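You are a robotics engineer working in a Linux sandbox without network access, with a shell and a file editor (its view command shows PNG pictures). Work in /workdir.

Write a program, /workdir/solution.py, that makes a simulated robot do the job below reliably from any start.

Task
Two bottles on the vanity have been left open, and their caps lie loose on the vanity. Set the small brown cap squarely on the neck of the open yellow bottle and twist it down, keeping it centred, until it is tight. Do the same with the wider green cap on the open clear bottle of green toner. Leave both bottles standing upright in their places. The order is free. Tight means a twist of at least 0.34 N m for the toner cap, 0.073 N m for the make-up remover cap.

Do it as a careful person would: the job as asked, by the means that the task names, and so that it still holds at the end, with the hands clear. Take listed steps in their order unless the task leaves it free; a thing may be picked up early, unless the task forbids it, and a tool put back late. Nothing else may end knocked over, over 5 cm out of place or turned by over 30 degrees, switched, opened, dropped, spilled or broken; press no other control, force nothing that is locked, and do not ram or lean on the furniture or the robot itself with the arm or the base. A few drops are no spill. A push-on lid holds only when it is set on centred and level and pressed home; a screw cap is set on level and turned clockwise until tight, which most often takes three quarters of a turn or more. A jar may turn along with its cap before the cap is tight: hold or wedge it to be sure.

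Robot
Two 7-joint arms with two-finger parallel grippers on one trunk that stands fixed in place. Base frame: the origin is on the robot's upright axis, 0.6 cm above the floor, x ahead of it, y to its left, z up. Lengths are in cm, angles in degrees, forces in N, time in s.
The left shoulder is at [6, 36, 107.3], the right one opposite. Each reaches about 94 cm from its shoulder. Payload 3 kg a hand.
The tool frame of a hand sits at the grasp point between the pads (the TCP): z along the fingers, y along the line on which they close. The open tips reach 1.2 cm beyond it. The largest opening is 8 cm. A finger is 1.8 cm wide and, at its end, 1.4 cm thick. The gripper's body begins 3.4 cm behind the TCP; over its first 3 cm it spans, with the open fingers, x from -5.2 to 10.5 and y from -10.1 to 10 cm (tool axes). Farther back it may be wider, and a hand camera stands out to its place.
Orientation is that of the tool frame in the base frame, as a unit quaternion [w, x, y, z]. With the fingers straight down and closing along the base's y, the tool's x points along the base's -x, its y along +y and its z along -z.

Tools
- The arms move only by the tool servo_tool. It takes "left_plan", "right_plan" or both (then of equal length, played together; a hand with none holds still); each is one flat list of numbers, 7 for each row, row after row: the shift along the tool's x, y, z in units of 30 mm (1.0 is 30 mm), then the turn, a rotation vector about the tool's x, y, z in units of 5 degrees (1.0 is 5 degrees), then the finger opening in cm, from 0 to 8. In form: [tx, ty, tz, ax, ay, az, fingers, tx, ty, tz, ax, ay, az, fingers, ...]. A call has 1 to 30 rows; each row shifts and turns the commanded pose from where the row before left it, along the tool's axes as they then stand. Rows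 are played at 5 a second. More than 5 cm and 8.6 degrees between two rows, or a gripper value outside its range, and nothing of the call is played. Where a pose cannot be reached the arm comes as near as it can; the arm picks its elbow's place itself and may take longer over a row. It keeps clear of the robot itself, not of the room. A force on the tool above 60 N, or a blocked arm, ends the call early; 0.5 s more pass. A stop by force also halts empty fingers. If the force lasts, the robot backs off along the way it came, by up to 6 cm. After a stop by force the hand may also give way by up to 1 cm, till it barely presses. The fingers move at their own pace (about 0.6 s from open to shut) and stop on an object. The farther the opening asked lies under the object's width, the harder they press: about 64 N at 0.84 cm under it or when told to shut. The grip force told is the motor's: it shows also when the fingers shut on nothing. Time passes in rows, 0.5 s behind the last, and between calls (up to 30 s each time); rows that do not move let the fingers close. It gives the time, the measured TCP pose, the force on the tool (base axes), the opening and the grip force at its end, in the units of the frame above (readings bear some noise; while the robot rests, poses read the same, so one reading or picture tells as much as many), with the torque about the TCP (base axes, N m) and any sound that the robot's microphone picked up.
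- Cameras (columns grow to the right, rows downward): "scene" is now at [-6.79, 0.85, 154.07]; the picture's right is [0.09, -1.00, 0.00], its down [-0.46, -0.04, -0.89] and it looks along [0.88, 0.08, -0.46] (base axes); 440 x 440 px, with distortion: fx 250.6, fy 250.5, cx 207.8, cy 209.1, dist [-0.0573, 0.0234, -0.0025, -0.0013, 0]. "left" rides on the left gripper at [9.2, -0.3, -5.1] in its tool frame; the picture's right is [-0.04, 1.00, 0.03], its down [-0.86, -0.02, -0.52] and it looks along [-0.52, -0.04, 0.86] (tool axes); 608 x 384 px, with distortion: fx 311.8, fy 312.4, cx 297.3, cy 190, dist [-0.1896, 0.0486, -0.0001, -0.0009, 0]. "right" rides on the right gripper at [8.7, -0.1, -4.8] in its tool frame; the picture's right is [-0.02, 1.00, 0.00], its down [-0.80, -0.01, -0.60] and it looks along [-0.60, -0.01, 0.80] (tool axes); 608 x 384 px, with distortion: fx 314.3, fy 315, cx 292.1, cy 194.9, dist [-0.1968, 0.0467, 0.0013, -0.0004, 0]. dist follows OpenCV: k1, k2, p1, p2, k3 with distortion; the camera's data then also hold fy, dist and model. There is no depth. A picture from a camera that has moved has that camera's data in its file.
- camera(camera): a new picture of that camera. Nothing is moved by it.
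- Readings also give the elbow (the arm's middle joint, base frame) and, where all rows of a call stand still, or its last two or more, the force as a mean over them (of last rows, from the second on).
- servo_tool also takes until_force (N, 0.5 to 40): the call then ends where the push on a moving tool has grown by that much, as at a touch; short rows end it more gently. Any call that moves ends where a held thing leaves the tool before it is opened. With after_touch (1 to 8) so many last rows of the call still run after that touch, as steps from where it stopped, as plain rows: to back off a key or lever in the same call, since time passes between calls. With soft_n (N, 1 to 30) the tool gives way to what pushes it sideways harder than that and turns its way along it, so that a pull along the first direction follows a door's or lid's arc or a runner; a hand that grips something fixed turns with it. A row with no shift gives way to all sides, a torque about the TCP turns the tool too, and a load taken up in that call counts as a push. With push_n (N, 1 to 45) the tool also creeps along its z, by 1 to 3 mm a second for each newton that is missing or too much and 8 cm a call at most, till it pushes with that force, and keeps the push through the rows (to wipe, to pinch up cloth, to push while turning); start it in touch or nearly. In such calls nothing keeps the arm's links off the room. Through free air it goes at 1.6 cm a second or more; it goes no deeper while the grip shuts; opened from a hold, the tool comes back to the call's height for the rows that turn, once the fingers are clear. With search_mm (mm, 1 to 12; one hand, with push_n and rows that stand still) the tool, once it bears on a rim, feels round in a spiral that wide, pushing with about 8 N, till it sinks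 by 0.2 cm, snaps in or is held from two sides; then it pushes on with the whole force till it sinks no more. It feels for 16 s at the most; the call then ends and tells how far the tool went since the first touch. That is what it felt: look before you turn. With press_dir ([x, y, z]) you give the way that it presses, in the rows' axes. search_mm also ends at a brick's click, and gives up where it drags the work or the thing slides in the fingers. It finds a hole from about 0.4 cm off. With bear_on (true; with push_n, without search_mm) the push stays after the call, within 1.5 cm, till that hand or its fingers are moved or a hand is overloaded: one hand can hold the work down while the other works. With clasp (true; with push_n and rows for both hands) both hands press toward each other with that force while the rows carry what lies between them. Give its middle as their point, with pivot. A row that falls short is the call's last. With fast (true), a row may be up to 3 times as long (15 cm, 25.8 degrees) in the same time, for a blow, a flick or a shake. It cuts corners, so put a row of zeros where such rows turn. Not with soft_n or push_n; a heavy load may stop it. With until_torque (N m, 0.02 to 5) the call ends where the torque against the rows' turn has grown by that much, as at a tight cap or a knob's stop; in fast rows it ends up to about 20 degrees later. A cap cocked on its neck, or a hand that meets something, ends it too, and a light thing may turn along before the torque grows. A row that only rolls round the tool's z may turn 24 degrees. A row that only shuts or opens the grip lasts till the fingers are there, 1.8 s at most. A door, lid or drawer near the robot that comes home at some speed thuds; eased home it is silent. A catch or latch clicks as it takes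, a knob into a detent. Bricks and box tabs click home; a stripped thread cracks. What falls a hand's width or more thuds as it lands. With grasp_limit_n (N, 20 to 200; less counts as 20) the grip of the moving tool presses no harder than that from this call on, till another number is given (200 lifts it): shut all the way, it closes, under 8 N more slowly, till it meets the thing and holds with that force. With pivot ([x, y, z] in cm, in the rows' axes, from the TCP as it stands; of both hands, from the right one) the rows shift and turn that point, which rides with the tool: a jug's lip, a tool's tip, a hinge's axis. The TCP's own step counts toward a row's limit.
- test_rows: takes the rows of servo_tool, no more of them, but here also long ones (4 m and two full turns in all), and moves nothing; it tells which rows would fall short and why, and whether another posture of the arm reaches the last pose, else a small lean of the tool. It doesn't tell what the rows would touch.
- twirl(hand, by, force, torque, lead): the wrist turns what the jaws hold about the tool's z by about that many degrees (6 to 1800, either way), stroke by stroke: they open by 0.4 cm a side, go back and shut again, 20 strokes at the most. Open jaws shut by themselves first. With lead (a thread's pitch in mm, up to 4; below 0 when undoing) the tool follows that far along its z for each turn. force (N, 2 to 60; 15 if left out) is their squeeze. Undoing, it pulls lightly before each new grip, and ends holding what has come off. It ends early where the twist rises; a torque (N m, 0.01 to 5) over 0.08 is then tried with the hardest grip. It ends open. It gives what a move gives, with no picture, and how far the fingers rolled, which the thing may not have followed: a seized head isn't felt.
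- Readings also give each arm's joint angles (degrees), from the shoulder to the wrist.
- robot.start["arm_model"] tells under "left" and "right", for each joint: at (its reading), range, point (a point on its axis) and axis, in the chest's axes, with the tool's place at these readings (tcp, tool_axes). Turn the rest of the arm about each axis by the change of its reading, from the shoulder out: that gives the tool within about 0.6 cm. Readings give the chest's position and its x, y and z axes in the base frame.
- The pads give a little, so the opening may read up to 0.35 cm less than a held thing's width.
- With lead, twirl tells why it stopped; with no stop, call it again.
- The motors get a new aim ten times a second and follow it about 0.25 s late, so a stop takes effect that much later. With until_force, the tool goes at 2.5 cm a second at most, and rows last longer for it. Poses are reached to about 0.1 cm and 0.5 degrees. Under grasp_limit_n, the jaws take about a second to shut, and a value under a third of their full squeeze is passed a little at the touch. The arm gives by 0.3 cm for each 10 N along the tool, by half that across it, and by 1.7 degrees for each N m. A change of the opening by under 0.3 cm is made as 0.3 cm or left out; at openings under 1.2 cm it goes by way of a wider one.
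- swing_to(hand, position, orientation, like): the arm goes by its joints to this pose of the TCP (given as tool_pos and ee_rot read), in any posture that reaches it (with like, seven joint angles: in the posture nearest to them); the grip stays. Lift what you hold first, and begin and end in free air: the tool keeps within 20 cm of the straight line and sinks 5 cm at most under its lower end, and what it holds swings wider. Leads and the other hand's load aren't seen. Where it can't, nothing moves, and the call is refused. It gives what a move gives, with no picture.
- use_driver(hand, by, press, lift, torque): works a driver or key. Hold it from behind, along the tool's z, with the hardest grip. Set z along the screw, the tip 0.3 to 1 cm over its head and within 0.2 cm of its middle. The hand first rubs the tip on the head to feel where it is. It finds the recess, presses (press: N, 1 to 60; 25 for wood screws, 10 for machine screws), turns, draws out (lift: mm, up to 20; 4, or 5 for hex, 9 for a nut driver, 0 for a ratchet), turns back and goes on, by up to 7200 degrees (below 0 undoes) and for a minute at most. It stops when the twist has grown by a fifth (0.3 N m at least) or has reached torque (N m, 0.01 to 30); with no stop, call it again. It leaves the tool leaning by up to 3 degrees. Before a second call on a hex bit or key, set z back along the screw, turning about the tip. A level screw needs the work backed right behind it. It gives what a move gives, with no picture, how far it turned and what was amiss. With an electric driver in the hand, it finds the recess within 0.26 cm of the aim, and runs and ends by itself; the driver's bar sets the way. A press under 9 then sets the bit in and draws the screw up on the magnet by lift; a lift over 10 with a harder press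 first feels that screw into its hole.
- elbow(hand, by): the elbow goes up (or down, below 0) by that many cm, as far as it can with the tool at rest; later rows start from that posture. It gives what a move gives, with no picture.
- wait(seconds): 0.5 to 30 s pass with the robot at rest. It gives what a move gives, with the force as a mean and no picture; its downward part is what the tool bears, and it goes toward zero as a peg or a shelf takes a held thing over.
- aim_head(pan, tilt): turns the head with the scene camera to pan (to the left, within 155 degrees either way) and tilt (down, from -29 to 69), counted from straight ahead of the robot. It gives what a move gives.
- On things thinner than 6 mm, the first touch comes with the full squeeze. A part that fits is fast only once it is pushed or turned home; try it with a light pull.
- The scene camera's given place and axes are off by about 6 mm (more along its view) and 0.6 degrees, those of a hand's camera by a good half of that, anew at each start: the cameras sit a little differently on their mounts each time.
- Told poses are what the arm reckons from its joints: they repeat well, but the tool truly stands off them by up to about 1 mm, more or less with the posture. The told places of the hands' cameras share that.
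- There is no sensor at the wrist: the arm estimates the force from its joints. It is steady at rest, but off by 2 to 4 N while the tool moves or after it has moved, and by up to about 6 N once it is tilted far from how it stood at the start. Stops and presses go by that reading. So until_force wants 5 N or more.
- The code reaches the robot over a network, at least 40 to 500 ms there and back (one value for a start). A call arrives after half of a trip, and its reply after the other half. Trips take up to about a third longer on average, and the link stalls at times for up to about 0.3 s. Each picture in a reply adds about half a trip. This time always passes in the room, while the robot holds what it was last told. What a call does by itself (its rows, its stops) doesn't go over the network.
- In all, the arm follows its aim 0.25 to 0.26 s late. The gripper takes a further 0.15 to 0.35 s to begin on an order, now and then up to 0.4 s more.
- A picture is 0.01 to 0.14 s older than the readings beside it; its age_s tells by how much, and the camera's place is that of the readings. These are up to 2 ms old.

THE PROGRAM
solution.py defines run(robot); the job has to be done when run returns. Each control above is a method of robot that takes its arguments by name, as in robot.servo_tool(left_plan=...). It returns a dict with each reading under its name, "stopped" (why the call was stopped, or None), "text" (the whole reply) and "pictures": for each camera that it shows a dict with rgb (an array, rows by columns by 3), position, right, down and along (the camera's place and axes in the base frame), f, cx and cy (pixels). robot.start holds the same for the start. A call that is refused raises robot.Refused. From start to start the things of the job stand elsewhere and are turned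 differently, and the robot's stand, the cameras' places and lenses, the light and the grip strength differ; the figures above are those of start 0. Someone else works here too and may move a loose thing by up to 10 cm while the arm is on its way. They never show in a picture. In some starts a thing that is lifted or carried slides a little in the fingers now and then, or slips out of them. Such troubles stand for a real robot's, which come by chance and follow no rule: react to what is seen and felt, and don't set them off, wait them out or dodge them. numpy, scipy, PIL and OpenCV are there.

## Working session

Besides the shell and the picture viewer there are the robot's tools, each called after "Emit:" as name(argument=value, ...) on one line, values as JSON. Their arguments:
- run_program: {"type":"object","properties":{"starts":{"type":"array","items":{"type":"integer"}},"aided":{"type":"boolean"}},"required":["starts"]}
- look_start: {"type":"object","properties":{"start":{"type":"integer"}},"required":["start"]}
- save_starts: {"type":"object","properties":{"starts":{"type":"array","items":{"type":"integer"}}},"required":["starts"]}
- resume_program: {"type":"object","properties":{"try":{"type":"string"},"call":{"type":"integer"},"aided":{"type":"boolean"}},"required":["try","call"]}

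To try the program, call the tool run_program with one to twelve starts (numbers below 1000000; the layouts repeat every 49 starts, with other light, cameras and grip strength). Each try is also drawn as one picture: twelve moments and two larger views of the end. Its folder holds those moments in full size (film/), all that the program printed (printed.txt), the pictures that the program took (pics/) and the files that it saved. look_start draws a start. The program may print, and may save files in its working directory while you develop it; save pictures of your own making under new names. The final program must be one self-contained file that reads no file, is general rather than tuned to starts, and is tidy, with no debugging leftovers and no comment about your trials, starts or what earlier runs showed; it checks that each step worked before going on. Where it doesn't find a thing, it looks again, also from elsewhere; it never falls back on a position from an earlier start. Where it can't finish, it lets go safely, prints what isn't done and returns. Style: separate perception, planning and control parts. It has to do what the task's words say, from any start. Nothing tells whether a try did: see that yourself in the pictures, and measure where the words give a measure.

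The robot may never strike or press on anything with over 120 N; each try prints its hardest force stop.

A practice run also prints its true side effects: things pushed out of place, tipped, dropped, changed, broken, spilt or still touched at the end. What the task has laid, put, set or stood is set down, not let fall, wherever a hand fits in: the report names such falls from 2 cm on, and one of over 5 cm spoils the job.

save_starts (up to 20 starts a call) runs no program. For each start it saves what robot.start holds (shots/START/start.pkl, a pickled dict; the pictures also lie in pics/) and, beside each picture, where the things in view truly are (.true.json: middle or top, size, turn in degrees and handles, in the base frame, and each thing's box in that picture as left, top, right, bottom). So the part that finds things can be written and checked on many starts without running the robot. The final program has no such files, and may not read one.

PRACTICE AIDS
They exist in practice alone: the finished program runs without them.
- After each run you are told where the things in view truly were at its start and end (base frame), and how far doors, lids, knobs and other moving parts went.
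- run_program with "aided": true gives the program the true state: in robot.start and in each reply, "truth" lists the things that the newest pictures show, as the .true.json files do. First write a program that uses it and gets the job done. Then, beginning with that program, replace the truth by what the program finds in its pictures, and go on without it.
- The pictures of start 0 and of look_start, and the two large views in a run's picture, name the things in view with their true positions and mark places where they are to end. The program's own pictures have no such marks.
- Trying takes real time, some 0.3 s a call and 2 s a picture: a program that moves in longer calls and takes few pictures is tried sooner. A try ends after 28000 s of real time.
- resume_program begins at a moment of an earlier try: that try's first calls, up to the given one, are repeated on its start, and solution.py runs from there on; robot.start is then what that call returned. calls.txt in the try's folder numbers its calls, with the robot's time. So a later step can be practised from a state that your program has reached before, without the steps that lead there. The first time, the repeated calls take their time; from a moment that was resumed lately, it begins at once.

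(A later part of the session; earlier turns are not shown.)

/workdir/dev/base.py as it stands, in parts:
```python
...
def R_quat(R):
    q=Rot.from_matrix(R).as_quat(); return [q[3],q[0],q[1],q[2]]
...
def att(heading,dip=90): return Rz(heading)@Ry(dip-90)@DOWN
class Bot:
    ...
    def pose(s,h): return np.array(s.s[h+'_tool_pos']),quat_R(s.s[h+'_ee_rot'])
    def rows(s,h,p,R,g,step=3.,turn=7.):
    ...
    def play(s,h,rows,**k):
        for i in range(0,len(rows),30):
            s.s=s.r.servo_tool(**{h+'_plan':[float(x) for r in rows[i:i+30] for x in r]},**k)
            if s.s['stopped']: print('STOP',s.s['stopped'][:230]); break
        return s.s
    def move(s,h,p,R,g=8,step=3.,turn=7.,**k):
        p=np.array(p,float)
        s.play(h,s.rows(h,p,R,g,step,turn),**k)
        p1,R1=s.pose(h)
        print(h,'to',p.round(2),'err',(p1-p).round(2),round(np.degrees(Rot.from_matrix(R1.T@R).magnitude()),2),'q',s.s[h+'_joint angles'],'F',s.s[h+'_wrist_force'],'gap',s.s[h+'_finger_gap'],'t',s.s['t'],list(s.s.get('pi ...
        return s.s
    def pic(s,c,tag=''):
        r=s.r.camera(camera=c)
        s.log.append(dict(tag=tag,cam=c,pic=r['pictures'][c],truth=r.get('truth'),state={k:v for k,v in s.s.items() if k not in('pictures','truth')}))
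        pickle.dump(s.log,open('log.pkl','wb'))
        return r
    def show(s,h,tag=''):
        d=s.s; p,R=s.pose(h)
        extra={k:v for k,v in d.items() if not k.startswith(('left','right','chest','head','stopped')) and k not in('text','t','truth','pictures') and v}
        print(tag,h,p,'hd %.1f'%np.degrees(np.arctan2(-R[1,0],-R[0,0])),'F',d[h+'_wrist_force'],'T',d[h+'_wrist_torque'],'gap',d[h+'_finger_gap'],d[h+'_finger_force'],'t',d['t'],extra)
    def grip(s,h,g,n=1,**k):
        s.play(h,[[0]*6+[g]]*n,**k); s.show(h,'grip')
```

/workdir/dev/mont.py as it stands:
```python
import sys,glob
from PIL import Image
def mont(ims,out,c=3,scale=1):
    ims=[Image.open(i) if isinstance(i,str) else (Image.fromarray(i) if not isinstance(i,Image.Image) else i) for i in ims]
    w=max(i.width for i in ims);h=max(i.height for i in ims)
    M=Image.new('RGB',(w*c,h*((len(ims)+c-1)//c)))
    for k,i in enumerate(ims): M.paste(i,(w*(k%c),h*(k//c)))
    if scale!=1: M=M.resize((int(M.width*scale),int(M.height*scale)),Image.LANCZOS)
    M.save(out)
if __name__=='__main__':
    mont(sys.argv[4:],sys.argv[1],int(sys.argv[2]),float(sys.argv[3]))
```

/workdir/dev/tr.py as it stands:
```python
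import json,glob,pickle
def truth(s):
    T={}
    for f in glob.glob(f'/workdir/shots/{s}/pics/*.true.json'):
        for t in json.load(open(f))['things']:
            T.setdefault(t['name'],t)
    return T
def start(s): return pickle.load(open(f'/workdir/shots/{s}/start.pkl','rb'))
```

Emit:
resume_program(try="007_start0", call=59, aided=true)

```text
start 0: the program ran to its end; ended at 197 s after 41 calls; force stops 0; side effects: toner was pushed out of place; eye remover was pushed out of place; eye remover is still touched; eye remover/cap is still touched; picture: runs/008_start0/film.png
truly, at the start (base frame, cm): make-up remover bottle middle [81.6, 1.4, 93.3], turned -164.0 degrees; toner bottle middle [70.9, 5.5, 94.1], turned -44.0 degrees; make-up remover cap middle [61.3, -15.5, 86.9], turned -92.0 degrees; lipstick cap middle [90.8, -14.9, 117.2], turned -122.0 degrees; mascara middle [91.3, -17.0, 118.0], turned -92.0 degrees; lipstick middle [90.8, -14.9, 115.5], turned -122.0 degrees; lipstick cap middle [91.4, -12.9, 117.2], turned -122.0 degrees; lipstick cap middle [91.1, -10.7, 117.2], turned -122.0 degrees; toner cap middle [56.1, -4.4, 86.9], turned -88.0 degrees; lipstick middle [91.4, -12.9, 115.5], turned -122.0 degrees; lipstick middle [91.1, -10.7, 115.5], turned -122.0 degrees; eye cream tube middle [91.3, -6.9, 116.8], turned -104.0 degrees; eye pencil middle [67.6, -10.7, 86.1], turned -10.0 degrees; lash serum cap middle [94.7, -15.1, 124.2], turned -122.0 degrees; tweezers arm middle [65.4, -6.3, 86.1], turned to -0.0 degrees (shut 0.0, open 5.0); tweezers middle [65.2, -5.9, 86.1], turned -156.0 degrees
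truly, at the end (base frame, cm): make-up remover bottle middle [55.4, 0.0, 93.0], turned -164.0 degrees; toner bottle middle [54.9, -15.1, 93.8], turned -46.0 degrees; make-up remover cap middle [55.4, 0.0, 100.8], turned -32.0 degrees; tweezers middle [66.3, -2.5, 86.1], turned -158.0 degrees; tweezers middle [65.2, -5.9, 86.1], turned -156.0 degrees; tweezers arm middle [66.4, -2.9, 86.1], turned to -0.0 degrees (shut 0.0, open 5.0); tweezers arm middle [65.4, -6.3, 86.1], turned to -0.0 degrees (shut 0.0, open 5.0); toner cap middle [54.9, -15.1, 101.1], turned 122.0 degrees; eye pencil middle [67.6, -10.7, 86.1], turned -10.0 degrees; lip pencil middle [76.7, -6.9, 86.1], turned -180.0 degrees; eye pencil middle [77.2, -5.7, 86.0], turned -178.0 degrees; lip brush middle [77.7, -4.0, 86.0], turned 2.0 degrees; eyeshadow brush middle [78.1, -8.6, 86.1], turned -4.0 degrees; powder brush middle [74.4, -13.9, 87.1], turned 4.0 degrees; woven vinyl mat middle [81.4, -6.6, 85.5], turned -92.0 degrees; tail comb middle [73.1, -18.3, 85.9], turned 177.0 degrees
truly, parts that move: tweezers arm turns from 0 (shut) to 5 (open) degrees: -0 at the start, -0 to -0 on the way, -0 at the end; tweezers arm turns from 0 (shut) to 5 (open) degrees: -0 at the start, -0 to -0 on the way, -0 at the end; tweezers arm turns from 0 (shut) to 5 (open) degrees: -0 at the start, -0 to -0 on the way, -0 at the end; powder compact lid turns from 0 (shut) to 125 (open) degrees: -0 at the start, -0 to -0 on the way, -0 at the end; eyeshadow quad lid turns from 0 (shut) to 125 (open) degrees: -0 at the start, -0 to -0 on the way, -0 at the end; blush compact lid turns from 0 (shut) to 125 (open) degrees: -0 at the start, -0 to -0 on the way, -0 at the end; blush compact lid turns from 0 (shut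) to 125 (open) degrees: -0 at the start, -0 to -0 on the way, -0 at the end; blush compact lid turns from 0 (shut) to 125 (open) degrees: -0 at the start, -0 to -0 on the way, -0 at the end
.5 F [-0.9, 2.3, -0.4] T [-0.07, -0.11, 0.04] gap 4.22 37.1 t 173.2 {}
left to [81.6  1.4 96.3] err [ 0.   -0.01 -0.06] 0.24 q [15.3, 47.3, 5.1, 78.6, 100.8, 43.4, -125.7] F [-0.4, 2.3, -3.9] gap 4.22 t 174.3 []
left to [70.   4.  96.3] err [-0.02 -0.1   0.19] 0.14 q [11.8, 28.5, 8.8, 108.7, 112.2, 45.8, -141.3] F [1.6, 1.0, -2.4] gap 4.22 t 177.3 []
left to [55.3  0.  96.3] err [ 0.03  0.03 -0.05] 0.28 q [15.8, 13.4, 13.9, 131.6, 130.2, 45.3, -154.8] F [0.1, 2.7, -0.9] gap 4.22 t 181.1 []
STOP stopped in row 12 (left hand): the force on the tool changed by as much as was asked; the commanded pose now lies on the row's line, as far along as the tool got
left to [55.3  0.  94.7] err [0.12 0.01 0.76] 0.24 q [15.8, 14.6, 13.8, 131.4, 130.7, 46.0, -156.0] F [1.2, 1.4, 0.8] gap 4.22 t 184.1 []
 left [55.42  0.01 95.46] hd -64.2 F [1.2, 1.4, 0.8] T [0.14, -0.01, -0.15] gap 4.22 37.0 t 184.1 {}
right to [ 55.3   0.  108. ] err [-0.02  0.02 -0.06] 0.32 q [16.9, 11.2, 20.7, 103.6, -4.3, 66.1, -40.7] F [1.1, -1.2, -1.0] gap 2.42 t 185.9 []
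  truth [([55.4, 0.0, 93.0], -164.0, 0), ([55.3, 0.2, 107.1], -102.0, 0)]
right to [ 55.3   0.  108. ] err [-0.01 -0.01  0.02] 0.37 q [11.7, 11.3, 26.3, 104.0, -5.7, 65.7, -110.2] F [-0.3, -0.9, -2.4] gap 2.42 t 188.8 []
  truth [([55.4, 0.0, 93.0], -164.0, 0), ([55.2, 0.1, 107.2], -32.0, 1)]
right to [ 55.3   0.  105. ] err [ 0.04 -0.    0.08] 0.12 q [11.9, 13.0, 26.1, 106.2, -6.3, 62.3, -109.7] F [-1.6, -1.5, -0.8] gap 2.42 t 189.8 []
  truth [([55.4, 0.0, 93.0], -164.0, 0), ([55.2, 0.1, 104.2], -32.0, 1)]
right to [ 55.3   0.  103.5] err [-0.03 -0.03 -0.07] 0.12 q [12.0, 13.8, 26.0, 107.6, -6.8, 60.1, -109.3] F [-1.6, -1.2, -1.7] gap 2.42 t 190.7 []
  truth [([55.4, 0.0, 93.0], -164.0, 0), ([55.2, 0.0, 102.6], -32.0, 1)]
STOP stopped in row 13 (right hand): the force on the tool changed by as much as was asked; the commanded pose now lies on the row's line, as far along as the tool got
 right [ 55.35  -0.04 102.62] hd 150.0 F [0.3, -1.1, -0.7] T [0.01, -0.17, 0.03] gap 2.42 20.6 t 193.8 {}
  truth [([55.4, 0.0, 93.0], -164.0, 0), ([55.2, 0.0, 101.8], -32.0, 1)]
STOP stopped in row 8 (right hand): it sank and bears again, or is held from two sides; the commanded pose is now the measured one
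 right [ 55.44  -0.02 101.63] hd 150.0 F [0.9, -0.2, -1.5] T [0.11, -0.03, 0.2] gap 2.42 20.8 t 196.7 {'the right tool went since the first touch': [0.11, 0.02, -0.98]}
  truth [([55.4, 0.0, 93.0], -164.0, 0), ([55.4, 0.0, 100.8], -32.0, 0)]
```

```bash
cd /workdir/runs/008_start0; grep grip printed.txt | cut -c1-200; tail -1 calls.txt; python3 /workdir/dev/mont.py /workdir/dev/a.png 3 0.9 $(ls pics/*.png | grep right | grep -v 000_| sed -n '1p;3p;5p;6p;8p;11p')
```

```text
grip right [ 61.33 -15.57  87.71] hd 90.2 F [-0.2, -1.3, -0.1] T [0.16, -0.06, 0.18] gap 2.42 20.2 t 148.6 {}
grip left [ 54.88 -15.13  96.81] hd -65.0 F [0.2, 1.5, -0.1] T [-0.01, -0.09, -0.21] gap 7.97 0.0 t 160.7 {}
grip left [81.61  1.39 95.68] hd -65.5 F [-0.9, 2.3, -0.4] T [-0.07, -0.11, 0.04] gap 4.22 37.1 t 173.2 {}
100 196.8 s camera
```

View /workdir/dev/a.png

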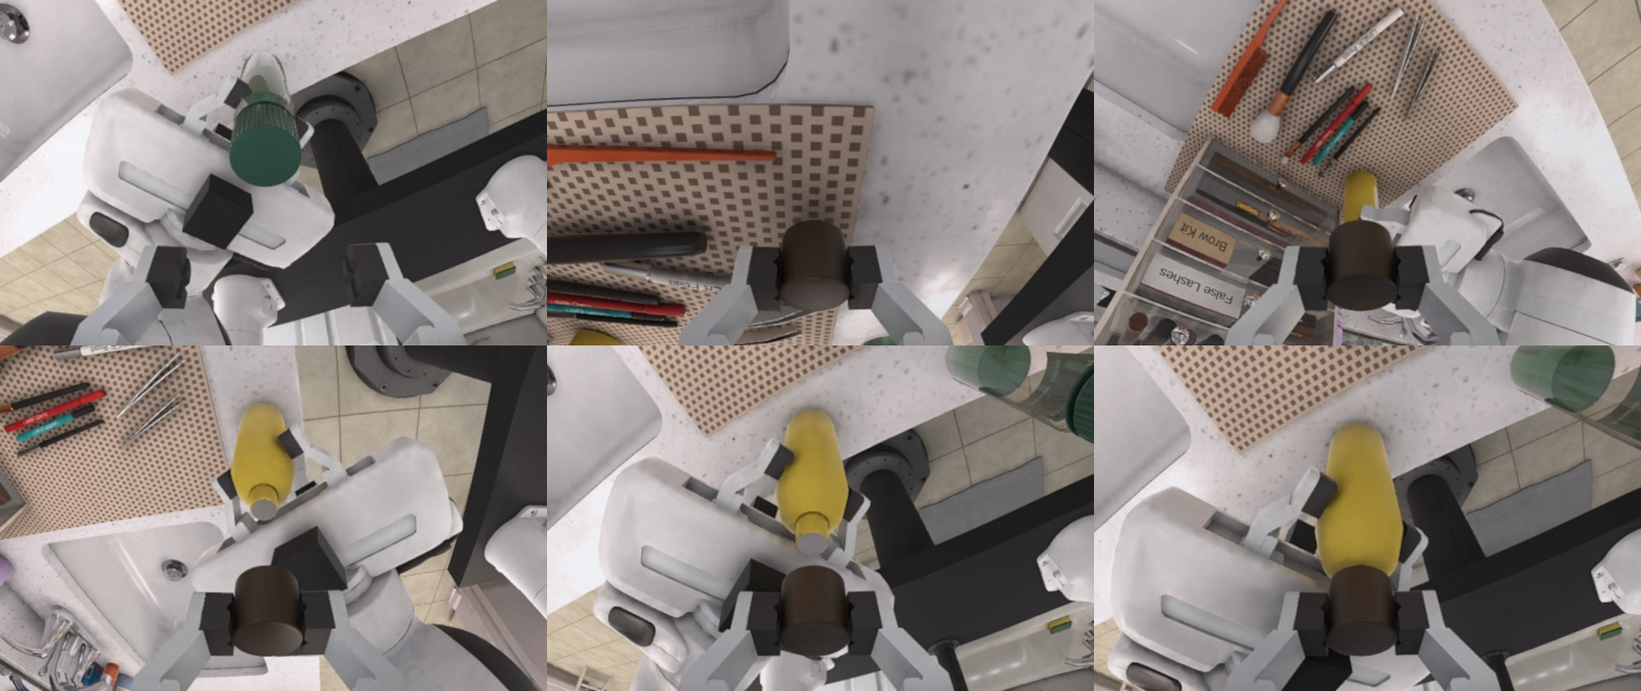

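```bash
cd /workdir; cat dev/base.py > solution.py; cat >> solution.py <<'E'

def run(robot):
    b=Bot(robot)
    def tr():
        r=b.pic('right'); print('  truth',[(x['centre'],x['yaw'],x['tilt']) for x in r['truth'] if 'remover' in x['name']])
    for i in range(9):
        b.s=robot.twirl(hand='right',by=60,force=20,torque=0.11,lead=3); b.show('right','twirl'); print(b.s['stopped']); st=b.s['stopped']; tr()
        p,R=b.pose('right'); b.play('right',b.rows('right',p,att(145),4.,turn=8))
        if st: break
    p,R=b.pose('right'); b.play('right',b.rows('right',p,att(115),4.,turn=8))
    b.grip('right',0,grasp_limit_n=60)
    def tq():
        T=[]
        for k in range(10):
            b.s=robot.wait(seconds=.5); T.append([b.s['right_wrist_torque'][2],b.s['left_wrist_torque'][2]])
        print(b.s['right_joint angles'][6],np.mean(T,0).round(3),np.std(T,0).round(3))
    tq()
    for i in range(10):
        b.play('right',[[0,0,0,0,0,-.3,0]]); tq()
    tr()
    for i in range(16):
        b.play('right',[[0,0,0,0,0,.3,0]]*2); tq()
    tr()
E
```

```text
(no output)
```

Emit:
resume_program(try="008_start0", call=100, aided=true)

```text
start 0: the program ran to its end; ended at 561 s after 315 calls; force stops 0; side effects: toner was pushed out of place; eye remover was pushed out of place; eye remover is still touched; eye remover/cap is still touched; picture: runs/009_start0/film.png
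truly, at the start (base frame, cm): make-up remover bottle middle [81.6, 1.4, 93.3], turned -164.0 degrees; toner bottle middle [70.9, 5.5, 94.1], turned -44.0 degrees; make-up remover cap middle [61.3, -15.5, 86.9], turned -92.0 degrees; lipstick cap middle [90.8, -14.9, 117.2], turned -122.0 degrees; mascara middle [91.3, -17.0, 118.0], turned -92.0 degrees; lipstick middle [90.8, -14.9, 115.5], turned -122.0 degrees; lipstick cap middle [91.4, -12.9, 117.2], turned -122.0 degrees; lipstick cap middle [91.1, -10.7, 117.2], turned -122.0 degrees; toner cap middle [56.1, -4.4, 86.9], turned -88.0 degrees; lipstick middle [91.4, -12.9, 115.5], turned -122.0 degrees; lipstick middle [91.1, -10.7, 115.5], turned -122.0 degrees; eye cream tube middle [91.3, -6.9, 116.8], turned -104.0 degrees; eye pencil middle [67.6, -10.7, 86.1], turned -10.0 degrees; lash serum cap middle [94.7, -15.1, 124.2], turned -122.0 degrees; tweezers arm middle [65.4, -6.3, 86.1], turned to -0.0 degrees (shut 0.0, open 5.0); tweezers middle [65.2, -5.9, 86.1], turned -156.0 degrees
truly, at the end (base frame, cm): make-up remover bottle middle [55.3, 0.1, 93.0], turned -167.0 degrees; toner bottle middle [54.9, -15.1, 93.8], turned -46.0 degrees; make-up remover cap middle [55.3, 0.1, 100.5], turned 54.0 degrees; tweezers middle [66.3, -2.5, 86.1], turned -158.0 degrees; tweezers middle [65.2, -5.9, 86.1], turned -156.0 degrees; tweezers arm middle [66.4, -2.9, 86.1], turned to -0.0 degrees (shut 0.0, open 5.0); tweezers arm middle [65.4, -6.3, 86.1], turned to -0.0 degrees (shut 0.0, open 5.0); toner cap middle [54.9, -15.1, 101.1], turned 122.0 degrees; eye pencil middle [67.6, -10.7, 86.1], turned -10.0 degrees; lip pencil middle [76.7, -6.9, 86.1], turned -180.0 degrees; eye pencil middle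 [77.2, -5.7, 86.0], turned -178.0 degrees; lip brush middle [77.7, -4.0, 86.0], turned 2.0 degrees; eyeshadow brush middle [78.1, -8.6, 86.1], turned -4.0 degrees; powder brush middle [74.4, -13.9, 87.1], turned 4.0 degrees; woven vinyl mat middle [81.4, -6.6, 85.5], turned -92.0 degrees; tail comb middle [73.1, -18.3, 85.9], turned 177.0 degrees
truly, parts that move: tweezers arm turns from 0 (shut) to 5 (open) degrees: -0 at the start, -0 to -0 on the way, -0 at the end; tweezers arm turns from 0 (shut) to 5 (open) degrees: -0 at the start, -0 to -0 on the way, -0 at the end; tweezers arm turns from 0 (shut) to 5 (open) degrees: -0 at the start, -0 to -0 on the way, -0 at the end; powder compact lid turns from 0 (shut) to 125 (open) degrees: -0 at the start, -0 to -0 on the way, -0 at the end; eyeshadow quad lid turns from 0 (shut) to 125 (open) degrees: -0 at the start, -0 to -0 on the way, -0 at the end; blush compact lid turns from 0 (shut) to 125 (open) degrees: -0 at the start, -0 to -0 on the way, -0 at the end; blush compact lid turns from 0 (shut) to 125 (open) degrees: -0 at the start, -0 to -0 on the way, -0 at the end
twirl right [ 55.38  -0.02 101.57] hd 90.0 F [1.0, -1.7, -0.3] T [0.31, 0.1, 0.15] gap 3.82 0.0 t 202.9 {'fingers rolled': 60.0, 'strokes': 1}
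None
  truth [([55.4, 0.0, 93.0], -164.0, 0), ([55.4, 0.0, 100.7], -92.0, 0)]
twirl right [ 55.38   0.01 101.48] hd 85.1 F [0.0, -0.6, -0.9] T [0.14, -0.06, 0.13] gap 3.84 0.0 t 212.2 {'fingers rolled': 60.0, 'strokes': 1}
None
  truth [([55.4, 0.0, 93.0], -164.0, 0), ([55.4, 0.0, 100.6], -152.0, 0)]
twirl right [ 55.37  -0.06 101.43] hd 84.8 F [1.3, 0.1, -1.2] T [0.06, 0.13, 0.16] gap 3.86 0.0 t 221.8 {'fingers rolled': 60.0, 'strokes': 1}
None
  truth [([55.4, 0.0, 93.0], -164.0, 0), ([55.4, 0.0, 100.6], 148.0, 0)]
twirl right [ 55.38  -0.01 101.36] hd 85.1 F [0.1, -1.1, -1.5] T [0.09, 0.02, 0.19] gap 3.84 0.1 t 231.3 {'fingers rolled': 60.0, 'strokes': 1}
None
  truth [([55.4, 0.0, 93.0], -164.0, 0), ([55.4, 0.0, 100.5], 88.0, 0)]
twirl right [ 55.4   -0.03 101.38] hd 140.7 F [-0.8, -1.8, -1.6] T [0.29, -0.08, 0.19] gap 3.84 0.1 t 248.5 {'fingers rolled': 27.0, 'strokes': 2}
the twist at the wrist rose to the torque asked for
  truth [([55.4, 0.0, 93.0], -164.0, 0), ([55.4, 0.0, 100.5], 59.0, 0)]
grip right [ 55.4   -0.01 101.35] hd 115.1 F [-1.4, -0.8, -1.5] T [0.17, -0.11, 0.07] gap 2.4 64.2 t 251.8 {}
-74.3 [ 0.062 -0.151] [0.004 0.007]
-75.6 [ 0.022 -0.086] [0.004 0.009]
-77.0 [ 0.088 -0.078] [0.004 0.006]
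-78.7 [ 0.161 -0.095] [0.003 0.009]
-80.0 [ 0.038 -0.101] [0.004 0.007]
-81.8 [ 0.027 -0.106] [0.006 0.008]
-83.2 [ 0.097 -0.112] [0.005 0.01 ]
-84.6 [ 0.036 -0.108] [0.005 0.009]
-86.0 [ 0.09  -0.104] [0.    0.007]
-87.4 [ 0.1   -0.123] [0.    0.005]
-88.8 [ 0.128 -0.12 ] [0.004 0.006]
  truth [([55.4, 0.0, 93.0], -164.0, 0), ([55.4, 0.0, 100.5], 74.0, 0)]
-86.2 [ 0.2   -0.176] [0.008 0.008]
-83.4 [ 0.214 -0.196] [0.005 0.007]
-80.3 [ 0.195 -0.192] [0.008 0.01 ]
-77.5 [ 0.163 -0.187] [0.005 0.006]
-74.7 [ 0.214 -0.19 ] [0.005 0.008]
-72.1 [ 0.469 -0.534] [0.007 0.009]
-70.2 [ 1.016 -0.931] [0.022 0.022]
-67.6 [ 1.341 -1.155] [0.027 0.028]
-64.6 [ 1.368 -1.283] [0.022 0.03 ]
-61.8 [ 1.417 -1.203] [0.026 0.026]
-59.2 [ 1.484 -1.321] [0.025 0.023]
-56.2 [ 1.465 -1.17 ] [0.029 0.024]
-53.5 [ 1.343 -1.329] [0.026 0.021]
-50.1 [ 1.322 -1.197] [0.024 0.026]
-47.0 [ 1.349 -1.   ] [0.025 0.023]
-43.5 [ 1.188 -1.101] [0.018 0.022]
  truth [([55.3, 0.1, 93.0], -167.0, 0), ([55.3, 0.1, 100.5], 54.0, 0)]
```

```bash
cd /workdir/runs/009_start0; head -14 printed.txt | cut -c1-200
```

```text
twirl right [ 55.38  -0.02 101.57] hd 90.0 F [1.0, -1.7, -0.3] T [0.31, 0.1, 0.15] gap 3.82 0.0 t 202.9 {'fingers rolled': 60.0, 'strokes': 1}
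None
  truth [([55.4, 0.0, 93.0], -164.0, 0), ([55.4, 0.0, 100.7], -92.0, 0)]
twirl right [ 55.38   0.01 101.48] hd 85.1 F [0.0, -0.6, -0.9] T [0.14, -0.06, 0.13] gap 3.84 0.0 t 212.2 {'fingers rolled': 60.0, 'strokes': 1}
None
  truth [([55.4, 0.0, 93.0], -164.0, 0), ([55.4, 0.0, 100.6], -152.0, 0)]
twirl right [ 55.37  -0.06 101.43] hd 84.8 F [1.3, 0.1, -1.2] T [0.06, 0.13, 0.16] gap 3.86 0.0 t 221.8 {'fingers rolled': 60.0, 'strokes': 1}
None
  truth [([55.4, 0.0, 93.0], -164.0, 0), ([55.4, 0.0, 100.6], 148.0, 0)]
twirl right [ 55.38  -0.01 101.36] hd 85.1 F [0.1, -1.1, -1.5] T [0.09, 0.02, 0.19] gap 3.84 0.1 t 231.3 {'fingers rolled': 60.0, 'strokes': 1}
None
  truth [([55.4, 0.0, 93.0], -164.0, 0), ([55.4, 0.0, 100.5], 88.0, 0)]
twirl right [ 55.4   -0.03 101.38] hd 140.7 F [-0.8, -1.8, -1.6] T [0.29, -0.08, 0.19] gap 3.84 0.1 t 248.5 {'fingers rolled': 27.0, 'strokes': 2}
the twist at the wrist rose to the torque asked for
```

```bash
cd /workdir; ls . dev runs; cd dev; python3 -c "
from base import *
L=pickle.load(open('../runs/009_start0/log.pkl','rb'))
print([k for k in L[-1]['state']])
for t in L[0]['truth']:
    if 'mat' in t['name'] or 'comb' in t['name']: print(t)
from tr import *
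for s in range(36):
    T=truth(s)
    for k in T:
        if 'organiser' in k or 'box' in k or 'emery' in k or 'compact' in k: print(s,k,T[k]['centre'],T[k].get('size'))
" | head -30
```

```text
.:
dev
pics
runs
shots
solution.py
start0

dev:
a.png
b.png
base.py
cam.py
kin.py
m_left.png
m_right.png
m_scene.png
mont.py
tr.py

runs:
003_start0
004_start0
005_start0
006_start0
007_start0
008_start0
009_start0
['stopped', 'text', 't', 'left_tool_pos', 'left_ee_rot', 'left_wrist_force', 'left_mean force', 'left_wrist_torque', 'left_finger_gap', 'left_finger_force', 'left_joint angles', 'left_elbow', 'right_tool_pos', 'right_ee_rot', 'right_wrist_force', 'right_mean force', 'right_wrist_torque', 'right_finger_gap', 'right_finger_force', 'right_joint angles', 'right_elbow', 'chest position', 'chest axes', 'head pan, tilt']
{'name': 'woven vinyl mat', 'centre': [81.4, -6.6, 85.5], 'size': [29.0, 43.7, 0.2], 'yaw': -92.0, 'tilt': 0, 'foot_top_z': [85.4, 85.7]}
{'name': 'tail comb', 'centre': [73.1, -18.3, 85.9], 'size': [21.1, 2.4, 0.4], 'yaw': 177.0, 'tilt': 0, 'foot_top_z': [85.7, 86.1]}
1 emery board [89.4, 9.5, 115.2] [12.4, 1.9, 0.4]
2 emery board [91.6, 1.6, 115.5] [12.3, 1.9, 0.4]
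3 false lashes box [92.8, -4.2, 104.7] [8.9, 6.4, 3.3]
5 emery board [95.1, 1.5, 117.1] [12.7, 2.0, 0.4]
5 blush compact lid [96.9, -0.2, 106.9] None
5 blush compact [96.9, -0.2, 106.1] [6.2, 5.7, 0.9]
6 lip mask box [98.3, -19.9, 118.5] [1.4, 2.6, 8.0]
6 foundation box [98.9, -14.1, 121.3] [4.3, 3.1, 13.8]
7 emery board [88.9, 5.2, 116.2] [12.3, 1.9, 0.4]
7 lip mask box [94.2, -11.8, 117.6] [1.5, 2.7, 7.4]
8 false lashes box [89.1, -1.9, 104.8] [9.4, 6.5, 3.5]
9 emery board [91.3, 10.0, 116.3] [12.4, 1.9, 0.4]
10 lip mask box [97.6, -12.5, 118.7] [1.3, 2.4, 7.8]
11 emery board [89.3, 11.7, 116.4] [13.0, 2.0, 0.4]
12 false lashes box [90.2, 0.4, 105.6] [9.1, 6.2, 3.2]
12 organiser small upper drawer [93.6, 0.5, 110.2] None
13 emery board [87.3, -1.6, 115.1] [12.7, 2.0, 0.4]
14 false lashes box [93.9, 3.8, 105.1] [9.6, 6.3, 3.2]
16 foundation box [94.3, -0.8, 120.8] [3.9, 2.8, 14.2]
16 false lashes box [90.3, -2.2, 105.7] [10.1, 5.8, 3.6]
16 organiser small upper drawer [93.6, -2.6, 109.8] None
16 emery board [88.4, 10.4, 116.1] [12.5, 1.9, 0.4]
17 false lashes box [94.2, 4.5, 104.3] [10.3, 6.2, 3.6]
19 emery board [88.2, 4.2, 116.2] [12.4, 1.9, 0.4]
19 blush compact lid [89.8, 2.4, 106.7] None
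19 blush compact [89.8, 2.4, 105.9] [6.0, 5.5, 0.9]
20 lip mask box [91.7, -14.6, 118.6] [1.5, 2.7, 8.1]
```

```bash
cd /workdir; sed -i "/print(h,'to',p.round(2)/s/print(/s.txt(/; s/print('STOP'/s.txt('STOP'/; s/        print(tag,h,p,/        s.txt(tag,h,p,/; /pickle.dump(s.log/d" dev/base.py; cat >> dev/base.py <<'E'
    def txt(s,*a): print(*a,file=open('trace.txt','a'))
E
cat dev/base.py > solution.py; cat >> solution.py <<'E'

def D(h): return np.array([np.cos(np.radians(h)),np.sin(np.radians(h)),0])
Z=np.array([0,0,1.])
def run(robot):
    b=Bot(robot)
    try: job(b,robot)
    finally: pickle.dump(b.log,open('log.pkl','wb'))
def job(b,robot):
    T={}
    def pic(tag,c='right'):
        r=b.pic(c,tag)
        for t in r['truth']: T[t['name']]=t
        b.txt('  PIC',tag,[(t['name'][0]+t['name'][-3:],t['centre'],t['yaw'],t['tilt']) for t in r['truth'] if 'toner' in t['name'] or 'remover' in t['name']])
    C=lambda n:np.array(T[n]['centre'])
    robot.aim_head(pan=0,tilt=42)
    b.move('left',[45,35,122],att(0))
    b.s=robot.swing_to(hand='left',position=[55,32,116],orientation=R_quat(att(-65,10)),like=[0,0,0,130,110,70,-130])
    b.move('right',[55,0,122],att(0)); pic('s0')
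    b.move('right',[66,-12,120],att(70)); pic('s1'); pic('scene','scene')
    m=(C('toner bottle')+C('toner cap')+C('make-up remover bottle')+C('make-up remover cap'))/4
    zm=T['toner bottle']['foot_top_z'][0]; m[2]=zm
    b.move('right',m-D(120)*8+Z*28,att(120)); pic('s2')
    b.move('right',m-D(40)*22+Z*27,att(40,65)); pic('s3')
    b.move('right',m-D(-20)*12+Z*28,att(-20)); pic('s4')
    if 'woven vinyl mat' in T:
        M=T['woven vinyl mat']; yaw=M['yaw']+90; u,v=D(yaw),D(yaw+90); F=C('woven vinyl mat')-u*M['size'][1]/2
    else:
        b.txt('no mat'); return
    W=F-u*4+v*5; P=F-u*4-v*21
    def pick(n,top,g,hd):
        for k in range(3):
            c=C(n)
            b.move('right',[c[0],c[1],zm+23],att(hd-60),g=g); pic('high')
            b.move('right',[c[0],c[1],zm+21],att(hd),g=g)
            b.move('right',c+Z*6,att(hd),g=g); pic('hover')
            if np.linalg.norm(C(n)-c)<.2: break
            b.move('right',[c[0],c[1],zm+23],att(hd),g=g)
        b.move('right',c+Z*(top-.45),att(hd),g=g,step=1.5)
        b.grip('right',0,grasp_limit_n=25); pic('gripped')
        b.move('right',c+Z*3,att(hd),g=0,step=1)
        b.move('right',[c[0],c[1],zm+25],att(hd),g=0,step=2); pic('lifted')
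        return b.s['right_finger_gap']>1
    def take(n,A,h):
        for k in range(3):
            t=C(n); G=np.array([t[0],t[1],zm+h])
            b.move('left',G-D(-65)*7+Z*.5,A,step=2)
            b.move('right',G-D(60)*14+Z*(26-h),att(60,75)); pic('pre'); pic('preL','left')
            if np.linalg.norm(C(n)-t)<.2: break
        b.move('left',G,A,step=1,g=7); pic('around')
        b.grip('left',0,grasp_limit_n=40); pic('held','left')
        return G
    def carry(A,*pts):
        p=b.pose('left')[0]; z=p[2]+1.2
        b.move('left',p+Z*1.2,A,g=0,step=.4)
        for q in pts: b.move('left',[q[0],q[1],z],A,g=0,step=1)
        pic('carried','left')
        b.move('left',[q[0],q[1],z-2.5],A,g=0,step=.15,until_force=6); pic('down','left')
    def screw(n,cn,top,tq):
        b.move('right',[W[0],W[1],zm+24],att(75),g=0); pic('neck')
        b.move('right',[W[0],W[1],zm+top+6],att(150),g=0); pic('neck')
        t=C(n); off=C(cn)-b.pose('right')[0]
        b.move('right',[t[0]-off[0],t[1]-off[1],zm+top+3],att(145),g=0); pic('over')
        b.play('right',[[0,0,.15/3,0,0,0,0]]*30,until_force=6); b.show('right')
        b.play('right',[[0]*7]*8,push_n=8,search_mm=4); b.show('right'); pic('seated')
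        for i in range(9):
            b.s=robot.twirl(hand='right',by=60,force=20,torque=tq,lead=4); b.show('right','twirl'); st=b.s['stopped']; b.txt(st)
            p,R=b.pose('right'); b.play('right',b.rows('right',p,att(145),b.s['right_finger_gap'],turn=8))
            if st: break
        pic('tight')
        b.move('right',[p[0],p[1],zm+26],att(145),g=6); pic('capped')
    def leave(A):
        b.grip('left',7); p=b.pose('left')[0]; b.move('left',p-D(-65)*7+Z*.5,A,step=1.5)
    A1,A2=att(-65,10),att(-65,18)
    G1=take('toner bottle',A1,11.5)
    if not pick('toner cap',1.5,6,70): b.txt('LOST'); pic('lost','scene'); return
    carry(A1,W); screw('toner bottle','toner cap',16.8,.55)
    b.move('right',[48,-15,zm+38],att(90))
    carry(A1,P); leave(A1)
    b.move('left',[G1[0]-3,G1[1]+10,zm+13],A2)
    G2=take('make-up remover bottle',A2,10)
    if not pick('make-up remover cap',1.2,4.5,-30+90+0): b.txt('LOST'); pic('lost','scene'); return
    carry(A2,G1,W); screw('make-up remover bottle','make-up remover cap',15.2,.25)
    b.move('right',[48,-15,zm+38],att(90))
    carry(A2,G1,G2); leave(A2)
    b.move('left',[G1[0]-3,G1[1]+10,zm+13],A2)
    t=C('toner bottle'); G=np.array([P[0],P[1],zm+11.3])
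    b.move('left',G-D(-65)*7+Z*.5,A1,step=2); b.move('left',G,A1,step=1,g=7); b.grip('left',0,grasp_limit_n=40)
    carry(A1,W,G1); leave(A1)
    b.move('left',[55,32,116],A1); b.move('right',[55,0,122],att(0)); pic('end')
E
sed -i "s/pick('make-up remover cap',1.2,4.5,-30+90+0)/pick('make-up remover cap',1.2,4.5,15)/; s/P=F-u\*4-v\*21/P=F-u*4-v*25/" solution.py; cp solution.py dev/proto.py
```

```text
(no output)
```

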